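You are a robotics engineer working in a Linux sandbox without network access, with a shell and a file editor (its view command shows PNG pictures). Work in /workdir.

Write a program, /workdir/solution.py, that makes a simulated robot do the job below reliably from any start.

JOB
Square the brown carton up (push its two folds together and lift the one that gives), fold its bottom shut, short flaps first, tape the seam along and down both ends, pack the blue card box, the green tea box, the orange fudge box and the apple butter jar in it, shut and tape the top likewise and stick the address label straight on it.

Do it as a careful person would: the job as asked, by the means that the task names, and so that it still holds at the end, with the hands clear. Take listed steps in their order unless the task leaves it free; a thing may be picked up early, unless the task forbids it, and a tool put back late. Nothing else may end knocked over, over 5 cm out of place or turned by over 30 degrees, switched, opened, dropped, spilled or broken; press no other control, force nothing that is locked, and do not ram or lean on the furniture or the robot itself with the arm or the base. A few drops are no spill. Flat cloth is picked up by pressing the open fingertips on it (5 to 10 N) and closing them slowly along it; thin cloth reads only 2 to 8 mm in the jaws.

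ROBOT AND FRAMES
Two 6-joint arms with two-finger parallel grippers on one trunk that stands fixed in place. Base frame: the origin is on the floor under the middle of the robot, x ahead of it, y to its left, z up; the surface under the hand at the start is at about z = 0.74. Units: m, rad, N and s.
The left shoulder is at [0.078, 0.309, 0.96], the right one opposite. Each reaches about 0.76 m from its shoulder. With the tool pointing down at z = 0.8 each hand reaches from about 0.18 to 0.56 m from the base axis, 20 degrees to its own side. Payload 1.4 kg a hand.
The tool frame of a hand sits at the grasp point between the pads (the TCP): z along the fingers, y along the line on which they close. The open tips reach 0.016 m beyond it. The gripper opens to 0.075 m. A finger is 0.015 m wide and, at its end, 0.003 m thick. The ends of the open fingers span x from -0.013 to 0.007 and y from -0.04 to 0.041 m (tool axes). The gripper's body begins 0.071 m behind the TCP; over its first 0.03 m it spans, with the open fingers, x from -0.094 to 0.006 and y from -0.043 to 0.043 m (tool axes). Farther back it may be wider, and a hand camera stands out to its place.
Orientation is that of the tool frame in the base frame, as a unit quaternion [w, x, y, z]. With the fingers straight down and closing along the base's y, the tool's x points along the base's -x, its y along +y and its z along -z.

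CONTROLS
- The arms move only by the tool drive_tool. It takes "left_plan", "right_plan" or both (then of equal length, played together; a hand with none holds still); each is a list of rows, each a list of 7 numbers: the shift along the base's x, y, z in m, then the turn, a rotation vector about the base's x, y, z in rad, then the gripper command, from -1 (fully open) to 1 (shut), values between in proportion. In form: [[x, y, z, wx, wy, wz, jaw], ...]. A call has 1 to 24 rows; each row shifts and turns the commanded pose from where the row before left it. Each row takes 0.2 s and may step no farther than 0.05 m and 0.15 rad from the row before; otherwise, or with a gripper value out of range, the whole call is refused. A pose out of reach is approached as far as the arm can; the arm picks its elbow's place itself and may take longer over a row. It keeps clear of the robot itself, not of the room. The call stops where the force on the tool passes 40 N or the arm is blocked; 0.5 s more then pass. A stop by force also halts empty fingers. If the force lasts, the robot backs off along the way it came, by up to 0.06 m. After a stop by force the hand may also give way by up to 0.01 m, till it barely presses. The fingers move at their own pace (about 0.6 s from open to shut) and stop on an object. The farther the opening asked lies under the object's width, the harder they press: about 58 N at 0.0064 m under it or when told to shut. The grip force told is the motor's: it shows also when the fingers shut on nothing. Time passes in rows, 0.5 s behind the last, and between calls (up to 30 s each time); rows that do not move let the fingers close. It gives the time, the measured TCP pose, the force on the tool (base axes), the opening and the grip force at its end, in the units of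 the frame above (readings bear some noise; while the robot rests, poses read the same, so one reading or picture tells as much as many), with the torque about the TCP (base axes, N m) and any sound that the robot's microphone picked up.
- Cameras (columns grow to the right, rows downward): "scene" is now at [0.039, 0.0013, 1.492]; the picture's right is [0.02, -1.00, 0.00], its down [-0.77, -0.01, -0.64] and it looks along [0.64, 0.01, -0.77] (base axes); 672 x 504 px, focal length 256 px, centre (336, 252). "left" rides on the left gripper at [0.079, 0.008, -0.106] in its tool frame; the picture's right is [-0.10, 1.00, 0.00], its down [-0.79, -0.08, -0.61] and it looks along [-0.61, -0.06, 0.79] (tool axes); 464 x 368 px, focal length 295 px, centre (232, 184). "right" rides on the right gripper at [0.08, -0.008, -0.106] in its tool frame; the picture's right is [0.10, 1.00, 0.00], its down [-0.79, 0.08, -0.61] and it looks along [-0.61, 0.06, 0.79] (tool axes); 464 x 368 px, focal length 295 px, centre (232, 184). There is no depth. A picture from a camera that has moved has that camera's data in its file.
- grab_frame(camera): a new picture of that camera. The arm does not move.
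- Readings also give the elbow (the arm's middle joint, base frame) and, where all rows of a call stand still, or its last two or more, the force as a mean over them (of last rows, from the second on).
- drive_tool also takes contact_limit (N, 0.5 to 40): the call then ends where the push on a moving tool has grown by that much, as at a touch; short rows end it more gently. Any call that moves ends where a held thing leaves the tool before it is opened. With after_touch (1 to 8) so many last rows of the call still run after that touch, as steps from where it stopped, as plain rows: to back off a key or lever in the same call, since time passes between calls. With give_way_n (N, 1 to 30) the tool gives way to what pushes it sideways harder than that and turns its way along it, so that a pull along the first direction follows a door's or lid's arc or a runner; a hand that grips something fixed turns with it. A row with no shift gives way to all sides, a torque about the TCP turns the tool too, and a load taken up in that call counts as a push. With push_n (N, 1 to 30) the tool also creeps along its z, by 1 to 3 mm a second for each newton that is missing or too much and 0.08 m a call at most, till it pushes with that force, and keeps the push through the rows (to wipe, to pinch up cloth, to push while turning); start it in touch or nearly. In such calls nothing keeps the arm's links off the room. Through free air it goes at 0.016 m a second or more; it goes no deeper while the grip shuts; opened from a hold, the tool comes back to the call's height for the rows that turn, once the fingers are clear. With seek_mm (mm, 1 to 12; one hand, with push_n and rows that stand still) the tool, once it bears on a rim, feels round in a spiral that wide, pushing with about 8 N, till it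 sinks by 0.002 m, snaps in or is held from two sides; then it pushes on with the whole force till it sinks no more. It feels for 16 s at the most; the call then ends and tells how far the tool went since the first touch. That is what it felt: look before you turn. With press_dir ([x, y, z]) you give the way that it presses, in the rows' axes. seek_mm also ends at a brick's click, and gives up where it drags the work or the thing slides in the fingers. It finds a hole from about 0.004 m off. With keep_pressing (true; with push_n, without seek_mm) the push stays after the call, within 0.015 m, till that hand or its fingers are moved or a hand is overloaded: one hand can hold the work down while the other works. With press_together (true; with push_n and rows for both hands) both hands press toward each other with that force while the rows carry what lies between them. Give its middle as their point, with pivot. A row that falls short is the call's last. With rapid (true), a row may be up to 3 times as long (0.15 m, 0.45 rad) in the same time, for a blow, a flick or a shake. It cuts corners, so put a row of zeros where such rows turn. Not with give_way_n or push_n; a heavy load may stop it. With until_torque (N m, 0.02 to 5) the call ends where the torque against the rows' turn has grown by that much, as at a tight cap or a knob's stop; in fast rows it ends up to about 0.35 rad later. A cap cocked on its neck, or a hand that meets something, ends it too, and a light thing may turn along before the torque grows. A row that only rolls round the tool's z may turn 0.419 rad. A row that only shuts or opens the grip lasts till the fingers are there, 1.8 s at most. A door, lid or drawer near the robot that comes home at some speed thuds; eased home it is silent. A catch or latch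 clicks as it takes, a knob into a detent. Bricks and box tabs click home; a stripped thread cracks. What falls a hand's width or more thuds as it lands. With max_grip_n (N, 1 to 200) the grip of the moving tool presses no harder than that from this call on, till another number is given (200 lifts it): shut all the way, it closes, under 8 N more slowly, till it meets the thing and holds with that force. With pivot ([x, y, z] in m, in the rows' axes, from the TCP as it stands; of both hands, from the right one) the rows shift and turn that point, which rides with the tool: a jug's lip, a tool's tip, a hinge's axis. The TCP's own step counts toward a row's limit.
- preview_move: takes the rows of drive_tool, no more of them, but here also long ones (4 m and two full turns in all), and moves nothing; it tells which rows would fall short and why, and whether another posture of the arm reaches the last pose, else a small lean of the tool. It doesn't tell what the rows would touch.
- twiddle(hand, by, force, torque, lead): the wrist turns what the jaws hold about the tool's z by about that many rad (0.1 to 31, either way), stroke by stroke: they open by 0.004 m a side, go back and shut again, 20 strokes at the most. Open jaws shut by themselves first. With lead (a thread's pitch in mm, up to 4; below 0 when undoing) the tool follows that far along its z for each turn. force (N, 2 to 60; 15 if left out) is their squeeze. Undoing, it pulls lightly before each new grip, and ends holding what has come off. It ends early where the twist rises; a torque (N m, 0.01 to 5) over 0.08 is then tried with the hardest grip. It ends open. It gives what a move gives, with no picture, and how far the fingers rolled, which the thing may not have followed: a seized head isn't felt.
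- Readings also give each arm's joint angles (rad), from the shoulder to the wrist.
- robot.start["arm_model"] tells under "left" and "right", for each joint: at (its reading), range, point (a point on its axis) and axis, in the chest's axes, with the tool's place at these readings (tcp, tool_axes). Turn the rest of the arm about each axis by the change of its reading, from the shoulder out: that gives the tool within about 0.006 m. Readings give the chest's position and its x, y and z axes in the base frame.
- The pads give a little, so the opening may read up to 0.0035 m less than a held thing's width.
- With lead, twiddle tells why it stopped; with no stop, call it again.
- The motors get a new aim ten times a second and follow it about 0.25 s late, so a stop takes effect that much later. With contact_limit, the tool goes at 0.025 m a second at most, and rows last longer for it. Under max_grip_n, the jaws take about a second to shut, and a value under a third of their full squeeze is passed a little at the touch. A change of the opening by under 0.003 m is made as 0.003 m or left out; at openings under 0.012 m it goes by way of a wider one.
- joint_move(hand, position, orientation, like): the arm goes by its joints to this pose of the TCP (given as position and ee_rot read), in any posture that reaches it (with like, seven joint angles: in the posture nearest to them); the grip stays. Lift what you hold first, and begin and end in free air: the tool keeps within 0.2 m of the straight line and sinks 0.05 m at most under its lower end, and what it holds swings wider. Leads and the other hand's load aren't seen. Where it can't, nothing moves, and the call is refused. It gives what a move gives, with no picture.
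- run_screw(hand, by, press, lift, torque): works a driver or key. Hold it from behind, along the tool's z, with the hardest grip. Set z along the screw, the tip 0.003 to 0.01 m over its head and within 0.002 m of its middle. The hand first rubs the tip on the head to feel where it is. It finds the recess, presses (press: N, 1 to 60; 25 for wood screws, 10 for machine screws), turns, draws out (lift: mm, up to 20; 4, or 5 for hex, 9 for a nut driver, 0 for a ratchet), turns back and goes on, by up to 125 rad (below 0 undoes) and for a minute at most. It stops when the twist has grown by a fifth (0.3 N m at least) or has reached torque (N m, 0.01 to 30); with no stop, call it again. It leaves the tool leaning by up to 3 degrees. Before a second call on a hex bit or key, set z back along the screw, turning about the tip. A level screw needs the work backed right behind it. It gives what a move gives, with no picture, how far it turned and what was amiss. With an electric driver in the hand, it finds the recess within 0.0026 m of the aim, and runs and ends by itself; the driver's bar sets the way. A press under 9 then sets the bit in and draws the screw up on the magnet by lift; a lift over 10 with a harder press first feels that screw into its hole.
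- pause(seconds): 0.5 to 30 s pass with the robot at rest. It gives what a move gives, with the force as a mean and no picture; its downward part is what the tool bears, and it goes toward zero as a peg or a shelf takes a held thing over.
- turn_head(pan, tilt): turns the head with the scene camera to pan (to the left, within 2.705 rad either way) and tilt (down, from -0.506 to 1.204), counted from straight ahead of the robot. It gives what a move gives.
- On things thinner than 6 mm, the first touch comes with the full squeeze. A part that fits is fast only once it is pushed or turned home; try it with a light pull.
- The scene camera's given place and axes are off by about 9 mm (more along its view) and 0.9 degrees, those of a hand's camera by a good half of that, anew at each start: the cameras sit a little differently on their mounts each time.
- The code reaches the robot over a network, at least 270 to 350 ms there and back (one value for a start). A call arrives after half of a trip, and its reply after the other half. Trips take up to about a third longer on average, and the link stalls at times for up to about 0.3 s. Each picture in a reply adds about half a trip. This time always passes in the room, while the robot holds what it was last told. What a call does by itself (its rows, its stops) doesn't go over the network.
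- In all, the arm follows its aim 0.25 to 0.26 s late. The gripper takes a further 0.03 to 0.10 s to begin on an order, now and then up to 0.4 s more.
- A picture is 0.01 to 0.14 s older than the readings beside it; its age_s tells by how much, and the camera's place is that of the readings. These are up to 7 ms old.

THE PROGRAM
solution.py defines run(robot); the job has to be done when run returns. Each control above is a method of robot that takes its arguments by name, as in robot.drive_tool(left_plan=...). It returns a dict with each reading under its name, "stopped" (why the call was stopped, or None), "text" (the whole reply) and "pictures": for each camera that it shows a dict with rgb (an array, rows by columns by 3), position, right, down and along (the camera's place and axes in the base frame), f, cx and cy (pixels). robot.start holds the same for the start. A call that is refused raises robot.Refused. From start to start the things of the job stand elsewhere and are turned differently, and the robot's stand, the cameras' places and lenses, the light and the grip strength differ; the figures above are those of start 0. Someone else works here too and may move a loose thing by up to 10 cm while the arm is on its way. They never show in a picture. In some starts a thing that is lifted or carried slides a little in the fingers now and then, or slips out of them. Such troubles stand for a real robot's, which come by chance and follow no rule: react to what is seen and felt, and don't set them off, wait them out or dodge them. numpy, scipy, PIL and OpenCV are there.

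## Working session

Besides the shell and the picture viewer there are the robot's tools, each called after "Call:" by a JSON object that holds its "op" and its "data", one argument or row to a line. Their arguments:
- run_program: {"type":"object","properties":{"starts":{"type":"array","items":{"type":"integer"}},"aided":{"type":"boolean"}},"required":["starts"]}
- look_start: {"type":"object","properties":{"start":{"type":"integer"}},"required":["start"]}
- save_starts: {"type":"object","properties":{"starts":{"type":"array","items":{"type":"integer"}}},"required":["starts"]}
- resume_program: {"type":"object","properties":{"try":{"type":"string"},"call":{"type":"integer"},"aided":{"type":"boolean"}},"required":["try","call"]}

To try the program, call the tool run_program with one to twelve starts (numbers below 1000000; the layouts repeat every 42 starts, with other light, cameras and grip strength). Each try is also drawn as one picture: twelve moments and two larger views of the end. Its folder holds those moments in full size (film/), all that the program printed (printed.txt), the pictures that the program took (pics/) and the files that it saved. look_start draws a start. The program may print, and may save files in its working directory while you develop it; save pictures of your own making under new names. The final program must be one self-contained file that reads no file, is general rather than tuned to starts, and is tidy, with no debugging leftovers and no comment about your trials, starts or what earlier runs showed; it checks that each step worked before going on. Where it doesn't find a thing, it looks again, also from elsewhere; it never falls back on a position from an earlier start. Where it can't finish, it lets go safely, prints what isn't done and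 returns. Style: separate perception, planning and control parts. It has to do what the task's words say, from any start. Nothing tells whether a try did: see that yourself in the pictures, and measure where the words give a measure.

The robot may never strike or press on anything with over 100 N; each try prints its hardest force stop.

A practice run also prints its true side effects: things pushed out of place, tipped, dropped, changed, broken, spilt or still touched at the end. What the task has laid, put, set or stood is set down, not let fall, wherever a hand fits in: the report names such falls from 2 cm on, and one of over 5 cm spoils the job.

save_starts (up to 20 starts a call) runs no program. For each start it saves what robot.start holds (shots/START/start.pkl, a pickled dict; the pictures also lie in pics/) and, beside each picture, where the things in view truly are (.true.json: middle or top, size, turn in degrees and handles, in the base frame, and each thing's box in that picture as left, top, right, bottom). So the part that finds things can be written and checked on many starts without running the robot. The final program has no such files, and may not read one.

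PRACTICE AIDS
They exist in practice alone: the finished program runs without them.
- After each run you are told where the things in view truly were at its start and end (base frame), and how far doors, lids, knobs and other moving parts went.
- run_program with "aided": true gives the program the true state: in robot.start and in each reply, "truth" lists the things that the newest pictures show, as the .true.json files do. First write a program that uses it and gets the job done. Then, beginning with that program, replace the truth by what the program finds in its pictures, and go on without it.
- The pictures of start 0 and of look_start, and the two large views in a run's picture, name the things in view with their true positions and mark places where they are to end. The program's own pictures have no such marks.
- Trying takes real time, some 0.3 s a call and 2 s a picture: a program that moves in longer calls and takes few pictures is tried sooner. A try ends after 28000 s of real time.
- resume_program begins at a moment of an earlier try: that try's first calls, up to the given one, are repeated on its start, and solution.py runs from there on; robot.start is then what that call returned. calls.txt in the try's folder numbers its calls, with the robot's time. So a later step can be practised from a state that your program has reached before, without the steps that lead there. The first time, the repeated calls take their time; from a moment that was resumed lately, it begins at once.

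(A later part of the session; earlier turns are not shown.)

View /workdir/start0/pics/000_scene.png

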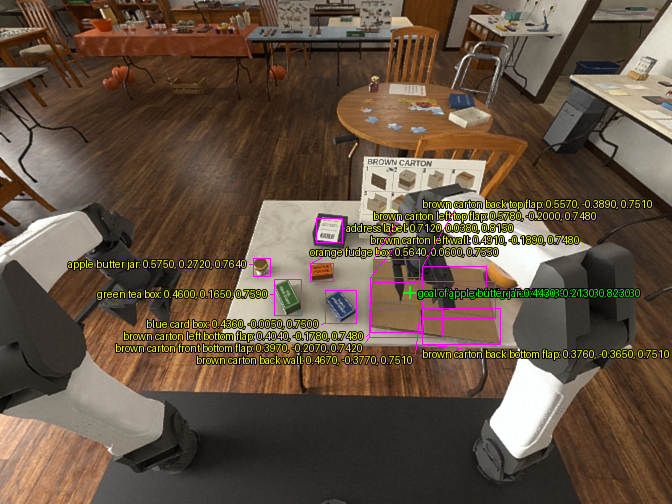

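```bash
cd /workdir && cat > t_lay.py <<'EOF'
from dv import *
from core import *
import json
LAY={}
SUR={}
for n,L in logs('054'):
    p=L[0]['pic']; v=View(Camera.of(p),p['rgb'])
    v.hidden|=v.mask([PLATFORM.corners()],2)
    for a in ARMS: v.hide(*a.balls(Arm.PARKED))
    tb=find_table(v); lf=find_leaflet(v,tb); SUR[n]=(tb,lf,find_gun(v,lambda p:tb.inset(p)>0 and p[1]<-.3))
for n in range(42):
    S=pickle.load(open(f'shots/{n}/start.pkl','rb')); p=S['pictures']['scene']; v=View(Camera.of(p),p['rgb'])
    T={t['name']:t for f in glob.glob(f'shots/{n}/pics/*.true.json') for t in json.load(open(f))['things']}
    v.hidden|=v.mask([PLATFORM.corners()],2)
    for a in ARMS: v.hide(*a.balls(joints(S,a),.075)); c,r=a.balls(joints(S,a)); v.hide(c[-10:],r[-10:]*1.4)
    guesses = [Table(x, y, 0) for x in np.arange(0.1, 0.4, 0.05) for y in np.arange(-0.5, 0.2, 0.05)]
    tb=Fit(v, 2 * filled(v.pale()) - 1, guesses).refine(guesses, dict(x=0.02, y=0.02, yaw=2), keep=1, rounds=4)
    lf=find_leaflet(v,tb); gun=None
    if n in SUR: tb,lf,gun=SUR[n]
    if 'leaflet' in T: t=T['leaflet']; c=V(*t['centre'])-Rz(t['yaw']+90)@V(.082,0,0); lf=Leaflet(c[0],c[1],t['yaw']+90)
    if 'red tape gun' in T: t=T['red tape gun']; c=V(*t['centre'])+Rz(t['yaw'])@V(.1405,-.0495,0); gun=Gun(c[0],c[1],t['yaw'])
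    t=T['address label']; c=V(*t['centre'])+Rz(t['yaw']+90)@V(.026,0,0); fd=Feeder(c[0],c[1],t['yaw']+90)
    I=T['brown carton inside']; yaw=I['yaw']+90; c=V(*I['top'])+Rz(yaw)@V(.045,0,0); ct=Carton(c[0],c[1],yaw)
    G=[replace(g,x=T[g.name]['centre'][0],y=T[g.name]['centre'][1],yaw=T[g.name]['yaw']) for g in GOODS]
    f=lambda t:'   -   -   -' if t is None else '%3.0f %3.0f %3.0f'%(t.x*100,t.y*100,t.yaw)
    print('%2d%s'%(n,'s' if n in SUR else ' '),f(tb),'|',f(lf),'*' if 'leaflet' in T else ' ','|',f(fd),'|',f(gun),'*' if 'red tape gun' in T else ' ','|',f(ct))
    LAY[n]=[None if t is None else (t.x,t.y,t.yaw) for t in(tb,lf,fd,gun,ct,*G)]
pickle.dump(LAY,open('layouts.pkl','wb'))
EOF
python build.py && time python t_lay.py
```

```text
 0   31 -25  -0 |  75 -29  -4   |  74   3  -8 |    -   -   -   |  49 -22  -7
 1   19 -22   2 |  60 -22  -1   |  54  14   0 |    -   -   -   |  37 -12   0
 2   25 -19   1 |  64 -20  -5   |  69  11 -32 |    -   -   -   |  47 -14  -7
 3   23 -25   1 |  68 -26   1   |  62   5 -30 |    -   -   -   |  48 -19  11
 4   26 -21  -1 |  69 -27  -1   |  65   7   6 |    -   -   -   |  47 -14  12
 5   29 -15   0 |  76 -20  -0   |  65  13 -22 |    -   -   -   |  44 -12 -17
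 6s  19 -30  -0 |  60 -25 -10   |  49   1   0 |  57 -65   9   |  42 -27  -8
 7s  23 -21   2 |  64 -19   3   |  64  14   1 |  62 -59  -4   |  33 -11  19
 8   22 -27  -0 |  61 -24   6 * |  59  10  21 |    -   -   -   |  38 -20  -6
 9   20 -18  -0 |    -   -   -   |  54  14   0 |    -   -   -   |  39 -15 -14
10s  27 -35  -0 |  73 -37   0   |  64  -1   0 |  64 -70  11   |  47 -27   0
11   18 -19   1 |  63 -22   0 * |  54  14   0 |    -   -   -   |  37 -12   0
12s  25 -31   0 |  67 -33 -11 * |  69   6   4 |  67 -71   1   |  48 -31 -30
13   26 -36   0 |  64 -35  -3   |  67  -7   0 |    -   -   -   |  41 -29  -6
14   22 -27  -1 |  62 -31  -7 * |  64   2  -8 |    -   -   -   |  35 -16  20
15   27 -23   0 |  73 -25  -1   |  64   9   0 |    -   -   -   |  42 -17  -3
16   27 -20  -1 |  72 -21  -1   |  67   9   2 |    -   -   -   |  51 -14 -29
17s  17 -21   1 |  53 -23  -5   |  51  13 -10 |  56 -64 -12   |  31  -5  12
18   32 -29  -1 |  75 -36  -3   |  73   5  14 |    -   -   -   |  52 -29   5
19   22 -19  -1 |  68 -22   0 * |  59  14   0 |  58 -56  10 * |  45 -17   3
20   28 -20   0 |  76 -19  -0   |  64  14  37 |    -   -   -   |  46 -17 -17
21s  18 -20  -0 |  62 -19  -1 * |  55  13   4 |  51 -58 -10 * |  40 -13 -17
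22s  17 -16   0 |  62 -17  -0   |  52  24  28 |  56 -51  -0   |  32  -4  -1
23   22 -32  -1 |  68 -32   0 * |  55   7  32 |    -   -   -   |  37 -27  -1
24   21 -26   0 |  66 -27  -0   |  59   9   0 |  58 -61  10 * |  42 -17   0
25   18 -16  -1 |  59  -9  -0   |  49  24  -8 |    -   -   -   |  35  -7   2
26   32 -29   0 |  79 -29  -2   |  72   8  26 |    -   -   -   |  44 -25  11
27s  18 -22   2 |  59 -26  -2 * |  55  12   3 |  52 -57  18   |  38 -14 -25
28   23 -20  -0 |  67 -24   2   |  60  15  -7 |    -   -   -   |  40  -7   6
29s  17 -21   3 |  57 -26  -8   |  58  15  28 |  50 -47  14   |  29 -11   6
30   21 -17   1 |  64 -17   1   |  54  19   0 |    -   -   -   |  37  -7   0
31   17 -14  -1 |  57  -9   7   |  53  24 -20 |    -   -   -   |  38  -8 -19
32s  28 -26  -0 |  73 -30  -3   |  71   4 -21 |  68 -52  35   |  40 -18  24
33   22 -27   0 |    -   -   -   |  49  19  28 |    -   -   -   |  35 -17   3
34   23 -25   0 |  70 -24   7   |  59   8  -7 |  55 -55   6 * |  40 -12  16
35   19 -17   3 |  62 -17   1   |  54  19   0 |    -   -   -   |  37  -7   0
36s  15 -22   1 |  55 -20   2 * |  55  14 -22 |  55 -50  31   |  32 -19  18
37   21 -24  -0 |  65 -32  -5   |  56  16  -6 |    -   -   -   |  35 -21  20
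38   29 -19   1 |  76 -21  -1   |  67  12  24 |    -   -   -   |  50 -15 -13
39   23 -20   0 |  70 -22  -1   |  59  14   0 |    -   -   -   |  42 -12   0
40   22 -25   0 |  61 -24   2 * |  56   7  23 |    -   -   -   |  37 -18   3
41s  22 -30  -1 |  67 -34   1   |  61   0  10 |  62 -71   2   |  41 -25  14
real	0m11.635s
user	0m11.505s
sys	0m0.248s
```

```bash
cd /workdir && ls old | tr '\n' ' '; grep -l -i "label" old/* runs/05[23]*/*.py 2>/dev/null; ls runs/053*; cat runs/053*/printed.txt | cut -c1-260 | head -40; cat mock.py dv.py e_cal.py
```

```text
aik.py dev.py dry.py e.py e_pin.py fl.py fr.py gs.py kin.py ls.py mk.sh tab.py tl.py old/tab.py
calls.pkl
calls.txt
film
film.png
log.pkl
pics
printed.txt
solution.py
465s l tip [479 -56 968] err [1 1 1] 0.8deg push [ 5.3 -7.8 -1. ] g0.4
   {'centre': [0.485, -0.083, 0.941], 'size': [0.076, 0.114, 0.0], 'yaw': -166.0, 'tilt': 27}
470s l tip [477 -56 951] err [-1  1 -1] 0.9deg push [ 5.  -7.5 -0.8] g0.4
   {'centre': [0.484, -0.084, 0.928], 'size': [0.076, 0.114, 0.0], 'yaw': -166.0, 'tilt': 24}
475s l tip [477 -53 938] err [0 1 1] 0.7deg push [ 4.7 -6.8 -0.9] g0.4
   {'centre': [0.485, -0.083, 0.921], 'size': [0.076, 0.114, 0.0], 'yaw': -166.0, 'tilt': 16}
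479s l tip [476 -50 925] err [-1  1  0] 0.7deg push [ 5.  -7.3 -1.1] g0.4
   {'centre': [0.484, -0.081, 0.915], 'size': [0.076, 0.114, 0.0], 'yaw': -166.0, 'tilt': 8}
484s l tip [477 -50 920] err [0 0 6] 1.6deg push [ 4.3 -6.  -1.3] g0.4
   {'centre': [0.485, -0.081, 0.912], 'size': [0.076, 0.114, 0.0], 'yaw': -166.0, 'tilt': 1}
486s l tip [478 -50 925] err [ 1  3 16] 2.6deg push [ 3.7 -5.4 -1.9] g8.8
487s l tip [478 -50 925] err [ 1  3 16] 2.6deg push [ 3.7 -5.4 -1.9] g8.8
   {'centre': [0.485, -0.081, 0.912], 'size': [0.076, 0.114, 0.0], 'yaw': -166.0, 'tilt': 5}
490s l tip [475 -37 924] err [ 2  1 15] 2.7deg push [ 1.7 -3.1 -1.2] g8.8
   {'centre': [0.483, -0.069, 0.914], 'size': [0.076, 0.114, 0.0], 'yaw': -165.0, 'tilt': 2}
492s l tip [470 -23 922] err [ 1  1 13] 2.6deg push [ 2.3 -3.2 -1.2] g8.8
   {'centre': [0.482, -0.064, 0.911], 'size': [0.076, 0.114, 0.0], 'yaw': -164.0, 'tilt': 1}
494s l tip [463  -1 950] err [-1  4  2] 0.7deg push [ 2.9 -4.4 -0.4] g9.0
   {'centre': [0.481, -0.062, 0.907], 'size': [0.076, 0.114, 0.0], 'yaw': -164.0, 'tilt': 0}
   BOX [493 -97 824] top [-0.96 -0.29  0.  ] left [-0.29  0.96  0.  ] 9 bbf=90 fbf=90 lbf=95 lw=90
   {'centre': [0.481, -0.062, 0.907], 'size': [0.076, 0.114, 0.0], 'yaw': -164.0, 'tilt': 0}
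"""mock.py START: run solution.py against a kinematic stand-in"""
import sys,pickle,runpy,os,time,numpy as np
from scipy.spatial.transform import Rotation as Rot
G=runpy.run_path('/workdir/solution.py'); os.chdir('/tmp')
class Mock:
    class Refused(Exception): pass
    def __init__(s,n):
        s.start=pickle.load(open(f'/workdir/shots/{n}/start.pkl','rb')); s.t=0; s.n=0; s.start['truth']=__import__('json').load(open(f'/workdir/shots/{n}/pics/000_scene.true.json'))['things']
        s.c={a:a.chain(np.array(s.start[a.name+'_joint angles'])[[0,1,3,4,5,6]])[:2] for a in G['ARMS']}; s.g={a:.075 for a in s.c}
    def rep(s):
        r={'stopped':None,'text':'','time':s.t,'pictures':s.start['pictures']}; s.n+=1
        for a,(p,R) in s.c.items():
            q,m=a.solve(p,R); x,y,z,w=Rot.from_matrix(R).as_quat(); h=a.name
            r.update({h+'_position':p,h+'_ee_rot':[w,x,y,z],h+'_joint angles':np.insert(q,2,0),h+'_finger_gap':s.g[a]})
        return r
    def drive_tool(s,left_plan=None,right_plan=None,**k):
        for a,pl in zip(G['ARMS'],(left_plan,right_plan)):
            for row in pl or []:
                assert np.linalg.norm(row[:3])<=.05 and np.linalg.norm(row[3:6])<=.15,row
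                p,R=s.c[a]; s.c[a]=p+row[:3],Rot.from_rotvec(row[3:6]).as_matrix()@R; s.g[a]=.0375*(1-row[6])
                if a.solve(*s.c[a])[1]<-.01: print('IK',a.name,a.solve(*s.c[a]))
        s.t+=.2*len(left_plan or right_plan)+.9; return s.rep()
    def __getattr__(s,n): return lambda **k:s.rep()
if __name__=='__main__':
    for n in sys.argv[1:]:
        t=time.time(); m=Mock(n); G['run'](m); print(m.n,'calls',round(time.time()-t,1),'s')
import pickle,glob,cv2,numpy as np
def logs(run,start='*'):
    for d in sorted(glob.glob(f'/workdir/runs/{run}_start{start}'),key=lambda d:int(d.split('start')[1])):
        try: L=pickle.load(open(d+'/log.pkl','rb'))
        except FileNotFoundError: continue
        for e in L: e['pic']['rgb']=cv2.imdecode(e['pic']['rgb'],1); e['T']={t['name']:t for t in e.get('truth') or []}
        yield int(d.split('start')[1]),L
def mont(ims,c,name='a'):
    ims=list(ims)
    while len(ims)%c: ims.append(ims[0]*0)
    cv2.imwrite(f'/workdir/v/{name}.png',np.vstack([np.hstack(ims[i:i+c]) for i in range(0,len(ims),c)])[...,::-1])
def pose(e,a):
    from core import Frame,V,Rotation
    w,x,y,z=e[a.name+'_ee_rot']; return Frame(V(*e[a.name+'_position']),Rotation.from_quat([x,y,z,w]).as_matrix())
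def joints(e,a): return np.array(e[a.name+'_joint angles'])[[0,1,3,4,5,6]]
np.set_printoptions(precision=1,suppress=True,linewidth=200)
def run(robot):
    robot=Dev(robot); C=Calibration(); d=Driver(robot,C)
    room=Room([BASE.box((.1,-1,0),(1.2,1,.83)),BASE.box((.56,-.6,0),(1.2,.1,1.02))])
    def park(a): d.travel(Path(a,*a.chain(Arm.PARKED)[:2],spot=NIL),room)
    def look():
        p=d.call('grab_frame',camera='scene')['pictures']['scene']; return Camera.of(p),View(Camera.of(p).adjusted(C.errors),p['rgb'])
    try:
        for a in ARMS: park(a)
        d.call('turn_head',pan=0,tilt=1.05); cam,v=look()
        v.hidden|=v.mask([PLATFORM.corners()],2)
        for a in ARMS: v.hide(*a.balls(Arm.PARKED))
        tb=find_table(v); lf=find_leaflet(v,tb); room=Room([BASE.box((.1,-1,0),(1.2,1,.815))]+lf.boxes()); v.hidden|=~v.mask(tb.hulls())
        for a in ARMS:
            Q=showing_postures(a,v,room.beside(d.here(other(a)))); out=[]
            for i in range(8):
                k=np.linalg.det(C.doubt(cam,a,Q)).argmax(); q=Q[k]; Q=Q[length(Q-q)>.4]
                try: d.travel(Path(a,*a.chain(q)[:2],spot=NIL),room)
                except Setback as e: print(e); continue
                cam,w=look(); s=(cam,a,d.readings(a)); u=find_fingertip(w,v,d.pose(a),int(3*np.sqrt(C.doubt(*s).diagonal().max()))+2)
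                out.append('-' if u is None else '%.1f'%length(u-C.pixel(C.errors,*s)))
                if u is not None: C.add(u,*s)
            print(len(Q),*out,np.degrees(C.offsets(a)).round(1)); park(a)
    except Setback as e: print(e)
    robot.save()
```

```bash
cd /workdir && for r in 049 050 052 053; do echo "== $r"; awk '/^def run/{f=1} f' runs/${r}_*/solution.py | cut -c1-260 | head -32; done; cut -c1-330 runs/049*/printed.txt | grep -v "^   true\|BOX" | head -24
```

```text
== 049
def run(robot):
    b=Bot(robot); b.load[Rr]=GLOAD
    c,W=stand_pose(b); c0=c; c=c-rep(b); X=V(0,0,0); EL=55
    B,m=gunballs(c0,W,[(-.02,.014,90),(.04,.014,80),(.105,.014,EL),(.127,0,EL),(.127,-.06,EL)]); r=search(c0,W,B,[(.06,.05,0)])[0]; print(r)
    X=gfollow(b,c,W,[(-.16,-.05,92,0,0),(-.13,-.055,92,0,0),(-.127,-.055,92,4.5,0),(-.127,0,92,4.5,0)],X,track=None); rep(b)
    X=gfollow(b,c,W,[(-.127,0,92,4.5,0),(-.127,.012,92,2.5,0),(-.127,.02,92,2.5,0),(-.11,.02,92,0,0),(-.11,.014,92,0,-5)],X); rep(b)
    X=gfollow(b,c,W,[(-.11,.014,92,0,-5),(-.03,.014,90,0,-5)],X,track=2); rep(b)
    R=W@Rz(r[3])@Ry(r[4])@Rz(r[5])@DOWN; p=c0+W@V(*r[2])
    b.go(L,b.p(L)+W@V(0,.0,.03),b.R(L),step=.01,quiet=1); b.go(L,*T(p+[0,0,.03],R,1),quiet=1); b.go(L,*b.ff(L,T(p,R,1),[0,0,-20]),step=.006)
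    X=gfollow(b,c,W,[(-.03,.014,90,0,-5),(.10,.014,EL,0,-5)],X,track=2); rep(b)
    X=gfollow(b,c,W,[(.10,.014,EL,0,-5),(.118,.012,EL,0,-3),(.135,.008,EL,0,0),(.135,-.008,EL,0,0),(.127,-.008,EL,-4.5,0),(.127,-.045,EL,-4.5,0)],X); rep(b)

== 050
def run(robot):
    b=Bot(robot); b.load[Rr]=GLOAD
    c,W=stand_pose(b)
    b.go(Rr,*b.ff(Rr,gun_t(c+W@V(0,.17,-.02),gunR(W[:,1],56)),[0,0,0]),step=.01)
    b.go(Rr,*b.ff(Rr,gun_t(c+W@V(0,.16,.05),gunR(W[:,1],70)),[0,0,0]),step=.02)
    b.go(Rr,*b.ff(Rr,gun_t(c+W@V(0,-.17,.05),gunR(W[:,1],90)),[0,0,0]),step=.03)
    b.go(L,b.p(L)+W@V(0,.0,.03),b.R(L),step=.01,quiet=1); b.jgo(L,T([.3,.25,1.0],Ry(-20)@DOWN))
    b.jgo(Rr,gun_t(V(.46,-.44,.92),gunR(V(0,1,0),80))); b.pic('scene')
    p=V(.380,-.563,.765); R=Rz(24)@GR
    b.jgo(Rr,(p+[0,0,.15],R,1)); b.go(Rr,*b.ff(Rr,(p+[0,0,.02],R,1),[0,0,0]),step=.02); b.go(Rr,*b.ff(Rr,(p,R,1),[0,0,-1]),step=.005); del b.load[Rr]
    b.go(Rr,p,R); b.grip(Rr,-1); b.go(Rr,p+[0,0,.1],R); b.pic('scene'); gun_truth(b)
    b.jgo(Rr,T([.40,-.35,1.0],Ry(-20)@DOWN))
    turn(b,(.40,-.16),-10); b.jgo(L,T([.3,.25,1.0],Ry(-20)@DOWN))
    c,W=stand_pose(b); look(b,Rr,c+W@V(0,-.11,-.03),.2,Rx(35)@Rz(90)@DOWN)

== 052
def run(robot):
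    b=Bot(robot); b.jgo(Rr,T([.40,-.35,1.0],Ry(-20)@DOWN,1))
    R=Ry(-78)@Rz(-90)@DOWN; e=V(.508,.14,.815)
    b.go(L,*T([.42,.12,1.0],Ry(-30)@DOWN,.3),quiet=1)
    b.jgo(L,T(e+[-.03,0,.07],R,.3)); b.fine(L,T(e+[-.02,0,0],R,.3)); b.pic(L)
    b.fine(L,T(e+[.016,0,0],R,.3)); b.pic(L); b.grip(L,1,max_grip_n=20); b.show(L); b.pic(L); b.pic('scene'); lab(b)
    for d in([-.01,0,.003],[-.02,0,.01],[-.02,0,.03],[0,0,.08]):
        b.go(L,b.cmd[L][0]+d,step=.005); b.pic(L); lab(b)
    b.pic('scene')

== 053
def run(robot):
    b=Bot(robot); W=Rz(15); c=V(.494,-.115,.907)
    R=W@Rz(-90)@Ry(-80)@Rz(-90)@DOWN; P=lambda y,z,j=1:T(c+W@V(0,y,z),R,j)
    b.go(L,b.cmd[L][0]+[0,0,.06],quiet=1); b.jgo(L,P(.06,.075)); b.fine(L,P(.06,.06)); b.pic(L); lab(b)
    for y,z in((.06,.045),(.063,.03),(.066,.018),(.068,.006)):
        b.fine(L,P(y,z),n=2); b.pic(L); lab(b)
    b.go(L,b.cmd[L][0]+[0,0,.004],jaw=.75); b.go(L); b.pic(L); lab(b)
    for i in range(2): b.go(L,b.cmd[L][0]+W@V(0,.015,0),step=.004); b.pic(L); lab(b)
    b.go(L,b.cmd[L][0]+W@V(0,.02,.04),step=.01); b.pic(L); lab(b); box_pose(b); lab(b)

(np.float64(0.016145187956742857), 0.49, (0.06, 0.05, 0), 45, 45, 240)
[-143  -49] ; [-133  -53] ; [-123  -55] ; [-121  -55] ; [-120  -52] ; [-120  -36] rip; [-120  -21] ; [-120   -9] rip; [-119    2] ; X [-0.1 -0.  -0.1]
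[-96  14] rip; [-88  18] ; [-103   23] ; [-107   21] ; [-108   14] ; [-116    9] ; X [ 1.2 -0.1 -0. ]
[-114    9] ; [-111   11] ; [-54  15] rip; [-43  15] rip; [-37  16] ; [-28  16] rip; X [-0.2 -0.3 -0. ]
318s l tip [420 -65 923] err [  9 -35 100] 16.7deg push [ -0.2  -3.4 -21.8] g0.0
[-14  17] ; [-1 18] rip; [12 19] ; [26 19] rip; [38 18] rip; [52 17] ; [67 16] rip; [82 14] ; [94 12] rip; [100  11] ; X [ 1.9 -1.5 -0. ]
[110  11] rip; [125  11] ; [137  12] ; [142   7] ; [152  -2] ; [149  -9] rip; [148 -16] ; [147 -26] rip;   SND snap
[146 -27] snap; [147 -28] ; X [-1.9 -0.  -2.7]
```

```bash
cd /workdir && python - <<'EOF'
import re
p='src/10_geometry.py'; s=open(p).read()
s=s.replace('''        return Frame(V(x, y, z), Rz(yaw))
''','''        return Frame(vectors(x, y, z), Rz(yaw))
''')
s=s.replace('''        return vectors(x, y, z) @ self.axes.T

    def place(self, points):
        return self.origin + points @ self.axes.T
''','''        return turned(self.axes, vectors(x, y, z))

    def place(self, points):
        return self.origin + turned(self.axes, points)
''')
s=s.replace('''@dataclass
class Frame:
    origin''','''@dataclass
class Frame:
    """An origin and three axes, or a stack of them."""
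    origin''')
s=s.replace('''    def balls(self, spacing=0.05):
        """Balls (x, y, z, radius) that roughly fill the box."""
        radius = max(self.half.min(), 0.012)
        reach = np.maximum(self.half - 0.7 * radius, 0)
        lines = [np.linspace(-r, r, int(np.ceil(2 * r / spacing)) + 1) if r > 0.3 * radius else [0]
                 for r in reach]
        centres = self.place(np.array(list(itertools.product(*lines)), float))
        return np.c_[centres, np.full(len(centres), radius)]
''','''    def points(self, spacing):
        """A grid that fills the box."""
        lines = [np.linspace(-half, half, int(np.ceil(2 * half / spacing)) + 1) if half > 0.002 else [0]
                 for half in self.half]
        return self.place(np.array(list(itertools.product(*lines)), float))
''')
open(p,'w').write(s)

p='src/30_things.py'; s=open(p).read()
s=s.replace('''    def apart(self, other):
        return np.hypot(self.x - other.x, self.y - other.y)
''','''    def points(self, spacing=0.04):
        return np.vstack([box.points(spacing) for box in self.boxes()])

    def apart(self, other):
        return np.hypot(self.x - other.x, self.y - other.y)

    def toward(self, other, shares):
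        """Frames on the way to the place of another."""
        return Frame.level(self.x + (other.x - self.x) * shares, self.y + (other.y - self.y) * shares,
                           self.yaw + (other.yaw - self.yaw) * shares)
''')
s=s.replace('''    def handle(self):
''','''    WEIGHT, CENTRE = 4.5, V(-0.155, 0.05, MIDDLE)

    def handle(self):
''').replace('''handle's middle

    WEIGHT''','''handle's middle
    WEIGHT''')
s=s.rstrip('\n')+'''


@dataclass
class Scene:
    """What is known to be where."""
    table: Table
    leaflet: Leaflet
    feeder: Feeder
    gun: Gun
    carton: Carton
    goods: dict

    def things(self, *without):
        things = [self.leaflet, self.feeder, self.gun, self.carton, *self.goods.values()]
        return [thing for thing in things if thing and not any(thing is out for out in without)]

    def room(self, *without):
        return Room([box for thing in self.things(*without) for box in thing.boxes()], self.table.boxes())


'''
open(p,'w').write(s)

p='src/50_planning.py'; s=open(p).read()
s=s.replace('''    held: np.ndarray = None             # balls, in the tool frame, round what the hand holds
    cost: float = 0.0
''','''    held: np.ndarray = None             # points, in the tool frame, of what the hand holds
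''')
s=s.replace('''    def joints(self):
        return self.arm.solve''','''    def within(self, frame):
        """The course, told in a frame or in one frame for each key, in the base frame."""
        return replace(self, points=frame.place(self.points), turns=frame.axes @ self.turns,
                       pushes=turned(frame.axes, self.pushes))

    def joints(self):
        return self.arm.solve''')
a=s.index('def choices('); b=s.index('    def route(')
s=s[:a]+'''@dataclass
class Room:
    """What an arm has to keep clear of. Finger ends and held things may meet the touched boxes."""
    boxes: list
    touched: list
    balls: np.ndarray = None

    MARGIN = 0.03

    def holding(self, *boxes):
        return replace(self, boxes=[*self.boxes, *boxes])

    def touching(self, *boxes):
        return replace(self, touched=[*self.touched, *boxes])

    def beside(self, *paths):
        """The room with the other arm on the given paths."""
        return replace(self, balls=np.vstack([path.swept() for path in paths]))

    def space(self, points):
        """How far points stay from what may not be touched."""
        return np.min([box.distance(points) for box in (PLATFORM, *self.boxes)], 0)

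    def clearance(self, arm, joints, gap=0.0, held=None):
        centres, radii = arm.balls(joints, gap, held)
        shy = np.ones(len(radii), bool)
        shy[:FINGER_BALLS] = shy[len(HAND):len(radii) - 10] = False
        least = np.full(centres.shape[:-2], 1.0)
        for boxes, some in (([PLATFORM, TRUNK, *self.boxes], slice(None)), (self.touched, shy)):
            for box in boxes:
                least = np.minimum(least, (box.distance(centres[..., some, :]) - radii[some]).min(-1))
        if self.balls is not None:
            flat = centres.reshape(-1, 3)
            near = self.balls[((self.balls[:, :3] > flat.min(0) - 0.12)
                               & (self.balls[:, :3] < flat.max(0) + 0.12)).all(1)]
            apart = np.full(len(flat), 1.0)
            for radius in np.unique(near[:, 3]):
                tree = cKDTree(near[near[:, 3] == radius, :3])
                apart = np.minimum(apart, tree.query(flat, distance_upper_bound=0.12)[0] - radius)
            least = np.minimum(least, (apart.reshape(centres.shape[:-1]) - radii).min(-1) - 0.008)
        return least

'''+s[b:]
s=s.replace('''        weights = V(0.4, 0.4, 0.3, 0.22, 0.18, 0.12)
        ends = np.array([start, goal])
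''','''        if self.touched:
            return replace(self.holding(*self.touched), touched=[]).route(arm, start, goal, gap, held)
        weights = V(0.4, 0.4, 0.3, 0.22, 0.18, 0.12)
        ends = np.array([start, goal])
''')
s=s.rstrip('\n')+'''


@dataclass
class Plan:
    """The paths of a step, what they cost, and the points through which its things are moved."""
    paths: list = field(default_factory=list)
    cost: float = 0.0
    moved: list = field(default_factory=list)

    def __iter__(self):
        return iter(self.paths)

    def __add__(self, other):
        return Plan(self.paths + other.paths, self.cost + other.cost, self.moved + other.moved)

    def swept(self):
        """Balls (x, y, z, radius) that arms and things fill in this step."""
        return np.vstack([path.swept() for path in self.paths]
                         + [np.c_[points.reshape(-1, 3), np.zeros(points.size // 3)] for points in self.moved])


def choices(*values):
    """Every combination of the values given, as columns that broadcast against a path's keys."""
    return np.array(list(itertools.product(*values)), float).T[..., None]


def tightness(clearance):
    return np.where(clearance > 0, 6 * np.maximum(1 - clearance / Room.MARGIN, 0) ** 2, np.inf)


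def choose(costs, *phases):
    """The variant that is best in reach, clearance and its own cost over phases of room and path."""
    arm = phases[0][1].arm
    margin = np.min([path.aims()[1].min(-1) for _, path in phases], 0)
    costs = np.ravel(costs) + 4 * np.maximum(1 - margin / 0.25, 0) ** 2
    order = [i for i in np.argsort(costs) if margin[i] > 0.02]
    choice, lowest = None, np.inf
    for some in (order[i:i + 12] for i in range(0, len(order), 12)):
        if costs[some[0]] >= lowest - 0.1:
            break
        clear = np.min([room.clearance(arm, path[some].joints()[0], path.gaps.max(), path.held).min(-1)
                        for room, path in phases], 0)
        total = costs[some] + tightness(clear)
        if total.min() < lowest:
            choice, lowest = some[total.argmin()], total.min()
    if choice is None:
        raise Setback(f'the {arm.name} hand has no {"room" if order else "reach"} for the move')
    return Plan([path[choice] for _, path in phases], lowest)


def sweep(room, points):
    """The plan of moving a thing through the given points."""
    cost = float(tightness(room.space(points).min()))
    if cost == np.inf:
        raise Setback('there is no room to move the thing')
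    return Plan([], cost, [points])


def cheapest(options, planner, enough=0.0):
    """The best of options (each with a cost of its own) that can be planned, and its plan."""
    best, trouble = None, Setback('there is no place for the move')
    for cost, option in sorted(options, key=lambda pair: pair[0]):
        if best and best[1].cost <= cost + enough:
            break
        try:
            plan = planner(option) + Plan(cost=cost)
        except Setback as setback:
            trouble = setback
            continue
        if not best or plan.cost < best[1].cost:
            best = option, plan
    if not best:
        raise trouble
    return best


'''
open(p,'w').write(s)
p='src/20_robot.py'; s=open(p).read()
s=s.replace("carried = np.vstack([carried, held])","carried = np.vstack([carried, np.c_[held, np.full(len(held), 0.004)]])")
open(p,'w').write(s)
EOF
cat >> src/60_scripts.py <<'EOF'

def tilted(lean, left=0.0, roll=0.0):
    """Tool axes: straight down, rolled, then tilted to point to the left and away from the robot."""
    return Ry(-lean) @ Rx(left) @ Rz(roll) @ DOWN


def downward(force):
    return vectors(0, 0, -np.asarray(force))


def plan_drag(flat, target, room):
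    """Slide the flat carton under the open fingertips."""
    spin, lean = choices(range(-90, 91, 30), (-10, 0, 10))
    frames = flat.toward(target, V(0, 0, 0, 0.25, 0.5, 0.75, 1, 1, 1))
    heights = V(0.06, 0.016, 0.008, 0.008, 0.008, 0.008, 0.008, 0.016, 0.06)
    path = Path(RIGHT, vectors(-0.01, -0.08, heights), Rz(spin) @ tilted(lean), OPEN,
                downward(10 * (heights < 0.01))).within(frames)
    return (choose((lean / 15) ** 2 + (spin / 150) ** 2, (room, path))
            + Plan(moved=[frames.place(flat.frame.local(flat.points())[:, None])]))


def plan_squaring(flat, room, most=140):
    """The left fingertip pins the ledge of the lower flap; the right one pushes the far fold up."""
    lead = -Carton.WALL / 2 - Carton.FLAP
    lean, left, y = choices((25, 21), (-10, -25, -40), (-0.02, 0.015))
    turn = tilted(lean, left, -90)

    def pin(ahead, heights, pushes=NIL):
        return room, Path(LEFT, vectors(lead + np.array(ahead), y, heights), turn, 0, pushes).within(flat.frame)
    plan = choose((25 - lean) / 5 + (left + 10) ** 2 / 900 + 30 * (y + 0.02),
                  pin(-0.015, V(0.06, 0.006, 0), downward([0, 0, 8])),
                  pin([-0.012, -0.008, 0.012], 0.006),
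                  pin([0.012], 0.003, V(1, 0, -10)),
                  pin([0.012, -0.01, -0.01], V(0.007, 0.03, 0.07)))

    lean, roll = choices((0, -8, 8, 16), (0, -25, 25))

    def fold(shear, clear=0.0, force=0.0):
        over = ramp(shear, 100, 130)
        y = -0.11 - 0.16 * cosd(shear) - 0.0035 * sind(shear) + over * 0.015 * cosd(shear) - 0.002 * (1 - over)
        z = 0.0035 + 0.16 * sind(shear) - 0.0035 * cosd(shear) - over * 0.015 * sind(shear) - 0.012 * (1 - over)
        points = vectors(lead + 0.02 + 0.06 * over, y - clear, np.maximum(z, 0) + np.maximum(clear - 0.015, 0) * 3)
        return room.beside(plan.paths[2]), Path(RIGHT, points, tilted(lean, 22, roll), 0,
                                                vectors(0, force, 0)).within(flat.frame)
    start = flat.shear if flat.shear > 12 else 0.0
    arc = np.r_[start + V(2, 5, 8, 12, 16), np.arange(start + 22, most, 8), most]
    plan += choose((lean / 10) ** 2 + (roll / 25) ** 2,
                   fold(start, V(0.035, 0.015, 0.011, -0.004), V(0, 0, 0, 6 if start == 0 else 0)),
                   fold(arc, 0, np.interp(arc, (0, 20, 60), (6, 5, 1.5))),
                   fold(np.r_[np.linspace(most, 75, 7), 75], V(0, 0, 0, 0, 0, 0, 0, 0.025)))
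    return plan + sweep(room, np.array([replace(flat, shear=shear).points() for shear in (2, 60, 100, most)]))


def plan_raising(tube, target, arm, room):
    """Hook the upper lead flap of the lying carton, pinch it and stand the carton on its tail."""
    tail = Carton.WALL / 2 + (2 * Carton.CARD if tube.tail_shut else Carton.FLAP)
    high = Carton.WIDE + Carton.CARD
    askew, first, last, along = choices((0, 25, 45), (30, 40), (75, 65), (0, 0.04))
    edge = vectors(-tail - Carton.WALL / 2 - Carton.FLAP, arm.side * along, high - Carton.CARD / 2)
    turn = Rz(-arm.side * askew) @ tilted(90, 0, -90 * arm.side)

    def tipped(angles, shares, lift=0.0):
        """Frames on the edge on which the carton stands."""
        frames = tube.toward(target, shares)
        return frames.child(vectors(tail * (1 - shares) - high / 2 * shares, 0, lift), Ry(angles))

    def phase(angles, pitch, shares, lift=0.0, over=0.0, back=0.0, gap=OPEN):
        pivot = tipped(angles, shares, lift)
        grasp = Frame(pivot.place(edge), tipped(pitch, shares).axes)
        points = vectors(0.012, 0, over) - np.asarray(back)[..., None] * turn[..., 2]
        return room, Path(arm, points, turn, gap, spot=NIL).within(grasp)
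    parts = np.linspace(0, 1, 7)
    plan = choose((askew / 45) ** 2 + (first - 30) / 25 + (75 - last) / 25 + 12 * along,
                  phase(0, first, 0, over=V(0.02, 0.025), back=V(0.06, 0)),
                  phase(first * parts, first, 0, over=0.036),
                  phase(first, first, 0, over=0.036 * (1 - parts), gap=OPEN * (1 - parts)),
                  phase(first + (last - first) * parts, first + (last - first) * parts, parts,
                        V(0.008, 0.012, 0.012, 0.012, 0.012, 0.012, 0.012), gap=0),
                  phase(last, last, 1, over=-0.036 * parts, gap=OPEN * parts),
                  phase(last + (90 - last) * parts, last, 1, over=-0.036),
                  phase(90, last, 1, over=-0.022, back=V(0, 0.045)))
    shares = V(0, 0, 0.3, 0.6, 1, 1)
    body = tube.frame.child(V(tail, 0, 0)).local(tube.points())
    return plan + sweep(room, tipped(V(15, 35, 45, 55, 70, 90), shares).place(body[:, None]))


def plan_ends(frames, room, rise=0.05):
    """Clamp the carton's end walls between the edges of the outer pads and take it through frames."""
    plan = Plan()
    first, last = (Frame(frames.origin[i], frames.axes[i]) for i in (0, -1))
    for arm in ARMS:
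        inward, lean = choices((35, 28, 42), range(-10, 61, 10))

        def phase(frame, out, up=0.0, force=0.0):
            return room, Path(arm, vectors(0, arm.side * (Carton.LONG / 2 + 0.0018 + out), up),
                              tilted(lean, -arm.side * inward), OPEN, vectors(0, -arm.side * force, 0.13 * force),
                              (0, arm.side * OPEN / 2, 0.014)).within(frame)
        plan += choose((inward - 35) ** 2 / 100 + (lean / 70) ** 2,
                       phase(first, V(0.03, 0.015, 0, 0), V(rise, 0, 0, 0), V(0, 0, 0, 5)),
                       phase(frames, 0, 0, 5),
                       phase(last, V(0, 0.015, 0.03), V(0, 0, rise)))
        room = room.beside(plan.paths[1])
    return plan


def plan_tumble(carton, tube, room):
    """Lift the carton by its upper near corners, so that it swings over, and lay it on its far wall."""
    angles = np.arange(0, 91, 7.5)
    shares = ramp(angles, 5, 45)
    half = (Carton.WIDE + Carton.CARD) / 2
    lift = np.interp(angles, (0, 15, 40, 50, 85, 90), (0, 0.01, 0.01, -0.003, -0.003, 0))
    pivots = carton.toward(tube, shares).child(
        vectors(half * (1 - shares) - (Carton.WALL / 2 + Carton.FLAP) * shares, 0, lift))
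    tipped = pivots.child(NIL, Ry(angles))
    grips = Frame(tipped.at(0.022 - 2 * half, 0, carton.rim.origin[2] - TABLE_Z - 0.02), pivots.axes)
    body = carton.frame.child(V(half, 0, 0)).local(carton.points())
    return plan_ends(grips, room) + sweep(room, tipped.place(body[:, None]))


def plan_shift(carton, target, room):
    """Slide the shut carton along the table."""
    frames = carton.toward(target, np.linspace(0, 1, 5))
    return (plan_ends(frames.child(V(0, 0, carton.rim.origin[2] - TABLE_Z - 0.025)), room)
            + sweep(room, frames.place(carton.frame.local(carton.points())[:, None])))


def flap_keys(outward, angles, lever, along, clear=0.005, force=1.0):
    """Points, in the rim's frame, and pushes of a fingertip behind the flap on the given side."""
    short = outward[1] != 0
    hinge = outward * (Carton.LONG if short else Carton.WIDE) / 2 - short * 0.004 * UP
    angles, lever, along, clear, force = (np.asarray(value, float)[..., None]
                                          for value in (angles, lever, along, clear, force))
    blade, back = cosd(angles) * UP - sind(angles) * outward, cosd(angles) * outward + sind(angles) * UP
    moment = (0.12 + 0.1 * np.radians(angles)) * (1 if short else 1.3) * ramp(angles, -6, 8)
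    return hinge + along * np.abs(np.cross(outward, UP)) + lever * blade + clear * back, -force * moment / lever * back


NEAR, FAR, TO_LEFT, TO_RIGHT = V(-1, 0, 0), V(1, 0, 0), V(0, 1, 0), V(0, -1, 0)


def plan_short_flaps(carton, room):
    """Fold both short flaps; the left hand holds its one down, the right bends its one well over."""
    rim, boxes = carton.rim, replace(carton, near=0, far=0).boxes()
    room = room.touching(*boxes[:4], boxes[4], boxes[6])
    angles = np.r_[-6, np.arange(0, 91, 10)]
    askew, roll = choices((0, -12, 12), (0, -15, 15))

    def left(angle, clear=0.005, force=1.0, extra=NIL, shift=NIL):
        points, pushes = flap_keys(TO_LEFT, angle, 0.053, 0.022, clear, force)
        turn = Rz(askew) @ tilted(0, -np.interp(angle, (0, 90), (58, 68)), roll)
        return room, Path(LEFT, points + shift, turn, 0, pushes + extra).within(rim)
    plan = choose((askew / 15) ** 2 + (roll / 15) ** 2,
                  left(V(-6, -6), V(0.04, 0.015), shift=np.outer((0.05, 0), UP)),
                  left(angles),
                  left(V(94), force=0, extra=downward(17)),
                  left(V(90, 90, 90), V(0.008, 0.02, 0.04), 0, shift=np.outer((0, 0.02, 0.08), TO_LEFT)))

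    lean, left_by = choices((15, 5, 25, 35, 45), (50, 42))

    def right(angle, clear=0.005, force=1.0, shift=NIL):
        points, pushes = flap_keys(TO_RIGHT, angle, 0.055, 0.02 * ramp(angle, 0, 90) * lean / 15 - 0.005, clear, force)
        turn = tilted(lean, np.interp(angle, (0, 90, 150), (0, -12, -30)) + left_by, 90)
        return room.beside(plan.paths[2]), Path(RIGHT, points + shift, turn, 0, pushes).within(rim)
    return plan + choose(((lean - 15) / 25) ** 2 + (50 - left_by) / 20,
                         right(V(-6, -6), V(0.035, 0.015), shift=np.outer((0.05, 0), UP)),
                         right(angles),
                         right(V(100, 110, 120, 130, 140, 148)),
                         right(V(140, 120, 100, 80, 70), V(0.005, 0.005, 0.005, 0.005, 0.03), 0))


HOLD_GAP = 0.054


def plan_long_flaps(carton, room, *beside):
    """The right hand folds the near flap; the left folds the far one and then holds both."""
    rim, boxes = carton.rim, replace(carton, far=0).boxes()
    angles = np.r_[-6, np.arange(0, 91, 10)]
    lean, left_by, roll = choices((35, 25, 45), (0, 20, 35), (0, 60, 90, -90))

    def right(angle, clear=0.005, force=1.0, extra=NIL, shift=NIL):
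        points, pushes = flap_keys(NEAR, angle, 0.06, -0.01 * ramp(angle, 30, 90), clear, force)
        return (room.touching(*boxes[:4], boxes[6]).beside(*beside) if beside else room.touching(*boxes[:4]),
                Path(RIGHT, points + shift, tilted(lean, left_by, roll), 0, pushes + extra).within(rim))
    plan = choose(((lean - 35) / 20) ** 2 + ((left_by - 20) / 40) ** 2,
                  right(V(-6, -6), V(0.025, 0.015), shift=np.outer((0.06, 0), UP)),
                  right(angles),
                  right(V(90), 0.004, 0, downward(15)),
                  right(V(90, 90), V(0.01, 0.06), 0))

    askew, left_by = choices((0, -15, 15, -30), (-48, -40, -56))

    def left(angle, clear=0.003, force=1.0, extra=NIL, shift=NIL):
        points, pushes = flap_keys(FAR, angle, 0.055, 0.06, clear, force)
        return (room.touching(*boxes[:4]).beside(plan.paths[2]),
                Path(LEFT, points + shift, Rz(askew) @ tilted(0, left_by, -90), HOLD_GAP, pushes + extra,
                     (0, HOLD_GAP / 2, 0.016)).within(rim))
    plan += choose((askew / 20) ** 2 + ((left_by + 48) / 12) ** 2,
                   left(V(-6, -6), 0.015, shift=np.outer((0.06, 0), UP)),
                   left(angles),
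                   left(V(90), 0.002, 0, downward(17)))
    hold = plan.paths[-1]
    plan.paths[-1] = replace(hold, points=hold.tcp() + hold.turns @ TIP, spot=TIP)
    return plan


GUN_GRASP = Frame(V(-0.197, 0.0325, Gun.MIDDLE - 0.004), tilted(-8, 0, 0) @ Rz(180))


def gun_grasp(reverse=False):
    """The tool's frame in the gun's: the camera is on the roller's side, or else on the other."""
    return Frame(GUN_GRASP.origin, tilted(8, 0, 0 if reverse else 180))


def in_hand(thing, grasp):
    """Points of a thing in the frame of the tool that has it by the given grasp."""
    return grasp.local(thing.frame.local(thing.points(0.06)))


def plan_taping(carton, grasp, room):
    """Roll the tape up the right wall, along the seam and down the left wall, where it is cut."""
    rim, top = carton.rim, replace(carton, near=90, right=90, far=90, left=90).boxes()[:8]
    wall = Carton.LONG / 2 + 0.015
    upright = np.array([(0, 0, -1), (0, -1, 0), (-1, 0, 0)], float)
    held = in_hand(Gun(0, 0, 0), grasp)
    room = room.touching(*top)
    last, = choices((55, 60))

    def phase(*keys):
        y, z, share, sideways, down = np.array(keys, float).T
        turn = Rx((last - 92) * share + 2) @ upright @ grasp.axes
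        return room, Path(RIGHT, vectors(0, y, z), turn, 0, vectors(0, sideways, -down),
                          grasp.local(Gun.MIDDLE * UP), held).within(rim)
    plan = choose((last - 55) / 10,
                  phase((-wall - 0.04, 0.03, 0, 0, 0), (-wall - 0.03, -0.05, 0, 0, 0), (-wall - 0.003, -0.055, 0, 0, 0)),
                  phase((-wall, -0.055, 0, 4.5, 0), (-wall, 0, 0, 4.5, 0)),
                  phase((-wall, 0.012, 0, 2.5, 0), (-wall, 0.02, 0, 2.5, 0), (-0.11, 0.02, 0, 0, 0),
                        (-0.11, 0.014, 0, 0, 5)),
                  phase((-0.03, 0.014, 0.05, 0, 5)),
                  phase((0.1, 0.014, 1, 0, 5)),
                  phase((0.118, 0.012, 1, 0, 3), (wall + 0.008, 0.008, 1, 0, 0), (wall + 0.008, -0.008, 1, 0, 0),
                        (wall, -0.008, 1, -4.5, 0)),
                  phase((wall, -0.055, 1, -4.5, 0)),
                  phase((wall + 0.03, -0.03, 1, 0, 0), (wall + 0.03, 0.05, 0.7, 0, 0), (-0.12, 0.06, 0, 0, 0)))

    toward, tilt, roll, y = choices(range(15, 91, 15), (35, 45, 55), range(0, 360, 30), (0.05, 0.03))
    press = Path(LEFT, vectors(0.06, y, V(0.035, 0.008, 0.002)), Rz(toward) @ tilted(-tilt, 0, roll), 0,
                 downward([0, 0, 20])).within(rim)
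    gun = plan.paths[3] + plan.paths[4] + plan.paths[6]
    return plan + choose(0 * y, (room.beside(gun.divided([4, 3]), plan.paths[7]), press))
EOF
python - <<'EOF'
p='/workdir/src/60_scripts.py'; s=open(p).read()
s=s.replace('''GUN_GRASP = Frame(V(-0.197, 0.0325, Gun.MIDDLE - 0.004), tilted(-8, 0, 0) @ Rz(180))


''','').replace("Frame(GUN_GRASP.origin, tilted(8","Frame(V(-0.197, 0.0325, Gun.MIDDLE - 0.004), tilted(8")
open(p,'w').write(s)
EOF
cat > t_map.py <<'EOF'
from core import *
import sys,time
np.set_printoptions(precision=3,suppress=True,linewidth=200)
room=Room([],Table(.15,-.2,0).boxes())
def closing(c): p=plan_short_flaps(c,room); return p+plan_long_flaps(c,room,p.paths[2])
S=lambda c,shut:replace(c,standing=True,shear=90,tail_shut=shut)
SH=dict(near=90,far=90,left=90,right=90)
def either(f): return cheapest([(0,a) for a in ARMS],f)[1]
F={'sq':lambda c:plan_squaring(c,room),
 'raise1':lambda c:either(lambda a:plan_raising(replace(c,shear=90),Carton(.40,-.13,30),a,room)),
 'raise1to':lambda c:either(lambda a:plan_raising(Carton(.43,-.12,0,shear=90),c,a,room)),
 'raise3':lambda c:either(lambda a:plan_raising(replace(c,shear=90,tail_shut=True),Carton(.40,-.13,30),a,room)),
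 'close1':lambda c:closing(S(c,False)),'close2':lambda c:closing(S(c,True)),
 'tape1':lambda c:plan_taping(S(c,False),gun_grasp(),room),'tape2':lambda c:plan_taping(S(c,True),gun_grasp(),room),
 'tumble':lambda c:plan_tumble(replace(S(c,False),**SH),Carton(.43,-.11,10),room),
 'tumbleto':lambda c:plan_tumble(replace(S(Carton(.40,-.13,30),False),**SH),c,room)}
def show(name,yaws,xs=np.arange(.33,.52,.03),ys=np.arange(-.04,-.26,-.03)):
    t=time.time(); print(name,'yaws',yaws,'y',ys)
    for x in xs:
        row=[]
        for yaw in yaws:
            for y in ys:
                try: row.append('%3.0f'%F[name](Carton(x,y,yaw)).cost)
                except Setback as e: e=str(e); row.append(' '+('l' if 'left' in e else 'r' if 'right' in e else 't')+('#' if 'room' in e else '.'))
            row.append(' |')
        print('%.2f'%x,''.join(row))
    print('%.2f s each'%((time.time()-t)/len(xs)/len(ys)/len(yaws)))
if __name__=='__main__':
    for a in sys.argv[1:]:
        n,y=a.split(':'); show(n,eval(y+','))
EOF
python build.py && python t_map.py sq:-15,0,15 close1:0,20,35 close2:0,20,35 tape1:20,35,50 tape2:20,35,50
```

```text
sq yaws (-15, 0, 15) y [-0.04 -0.07 -0.1  -0.13 -0.16 -0.19 -0.22 -0.25]
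0.33  l# l# l# l# l# l# l# l# | l# l# l# l# l# l# l# l# | l# l# l# l# l# l# l# l# |
0.36  l# l# l# l# l# l# l# l# | l# l# l# l# l# l# l# l# | l# l# l# l# l# l# l# l# |Traceback (most recent call last):
  File "/workdir/t_map.py", line 30, in <module>
    n,y=a.split(':'); show(n,eval(y+','))
                      ~~~~^^^^^^^^^^^^^^^
  File "/workdir/t_map.py", line 23, in show
    try: row.append('%3.0f'%F[name](Carton(x,y,yaw)).cost)
                            ~~~~~~~^^^^^^^^^^^^^^^^^
  File "/workdir/t_map.py", line 9, in <lambda>
    F={'sq':lambda c:plan_squaring(c,room),
                     ~~~~~~~~~~~~~^^^^^^^^
  File "/workdir/core.py", line 1107, in plan_squaring
    return plan + sweep(room, np.array([replace(flat, shear=shear).points() for shear in (2, 60, 100, most)]))
                              ~~~~~~~~^^^^^^^^^^^^^^^^^^^^^^^^^^^^^^^^^^^^^^^^^^^^^^^^^^^^^^^^^^^^^^^^^^^^^^^
ValueError: setting an array element with a sequence. The requested array has an inhomogeneous shape after 1 dimensions. The detected shape was (4,) + inhomogeneous part.
```

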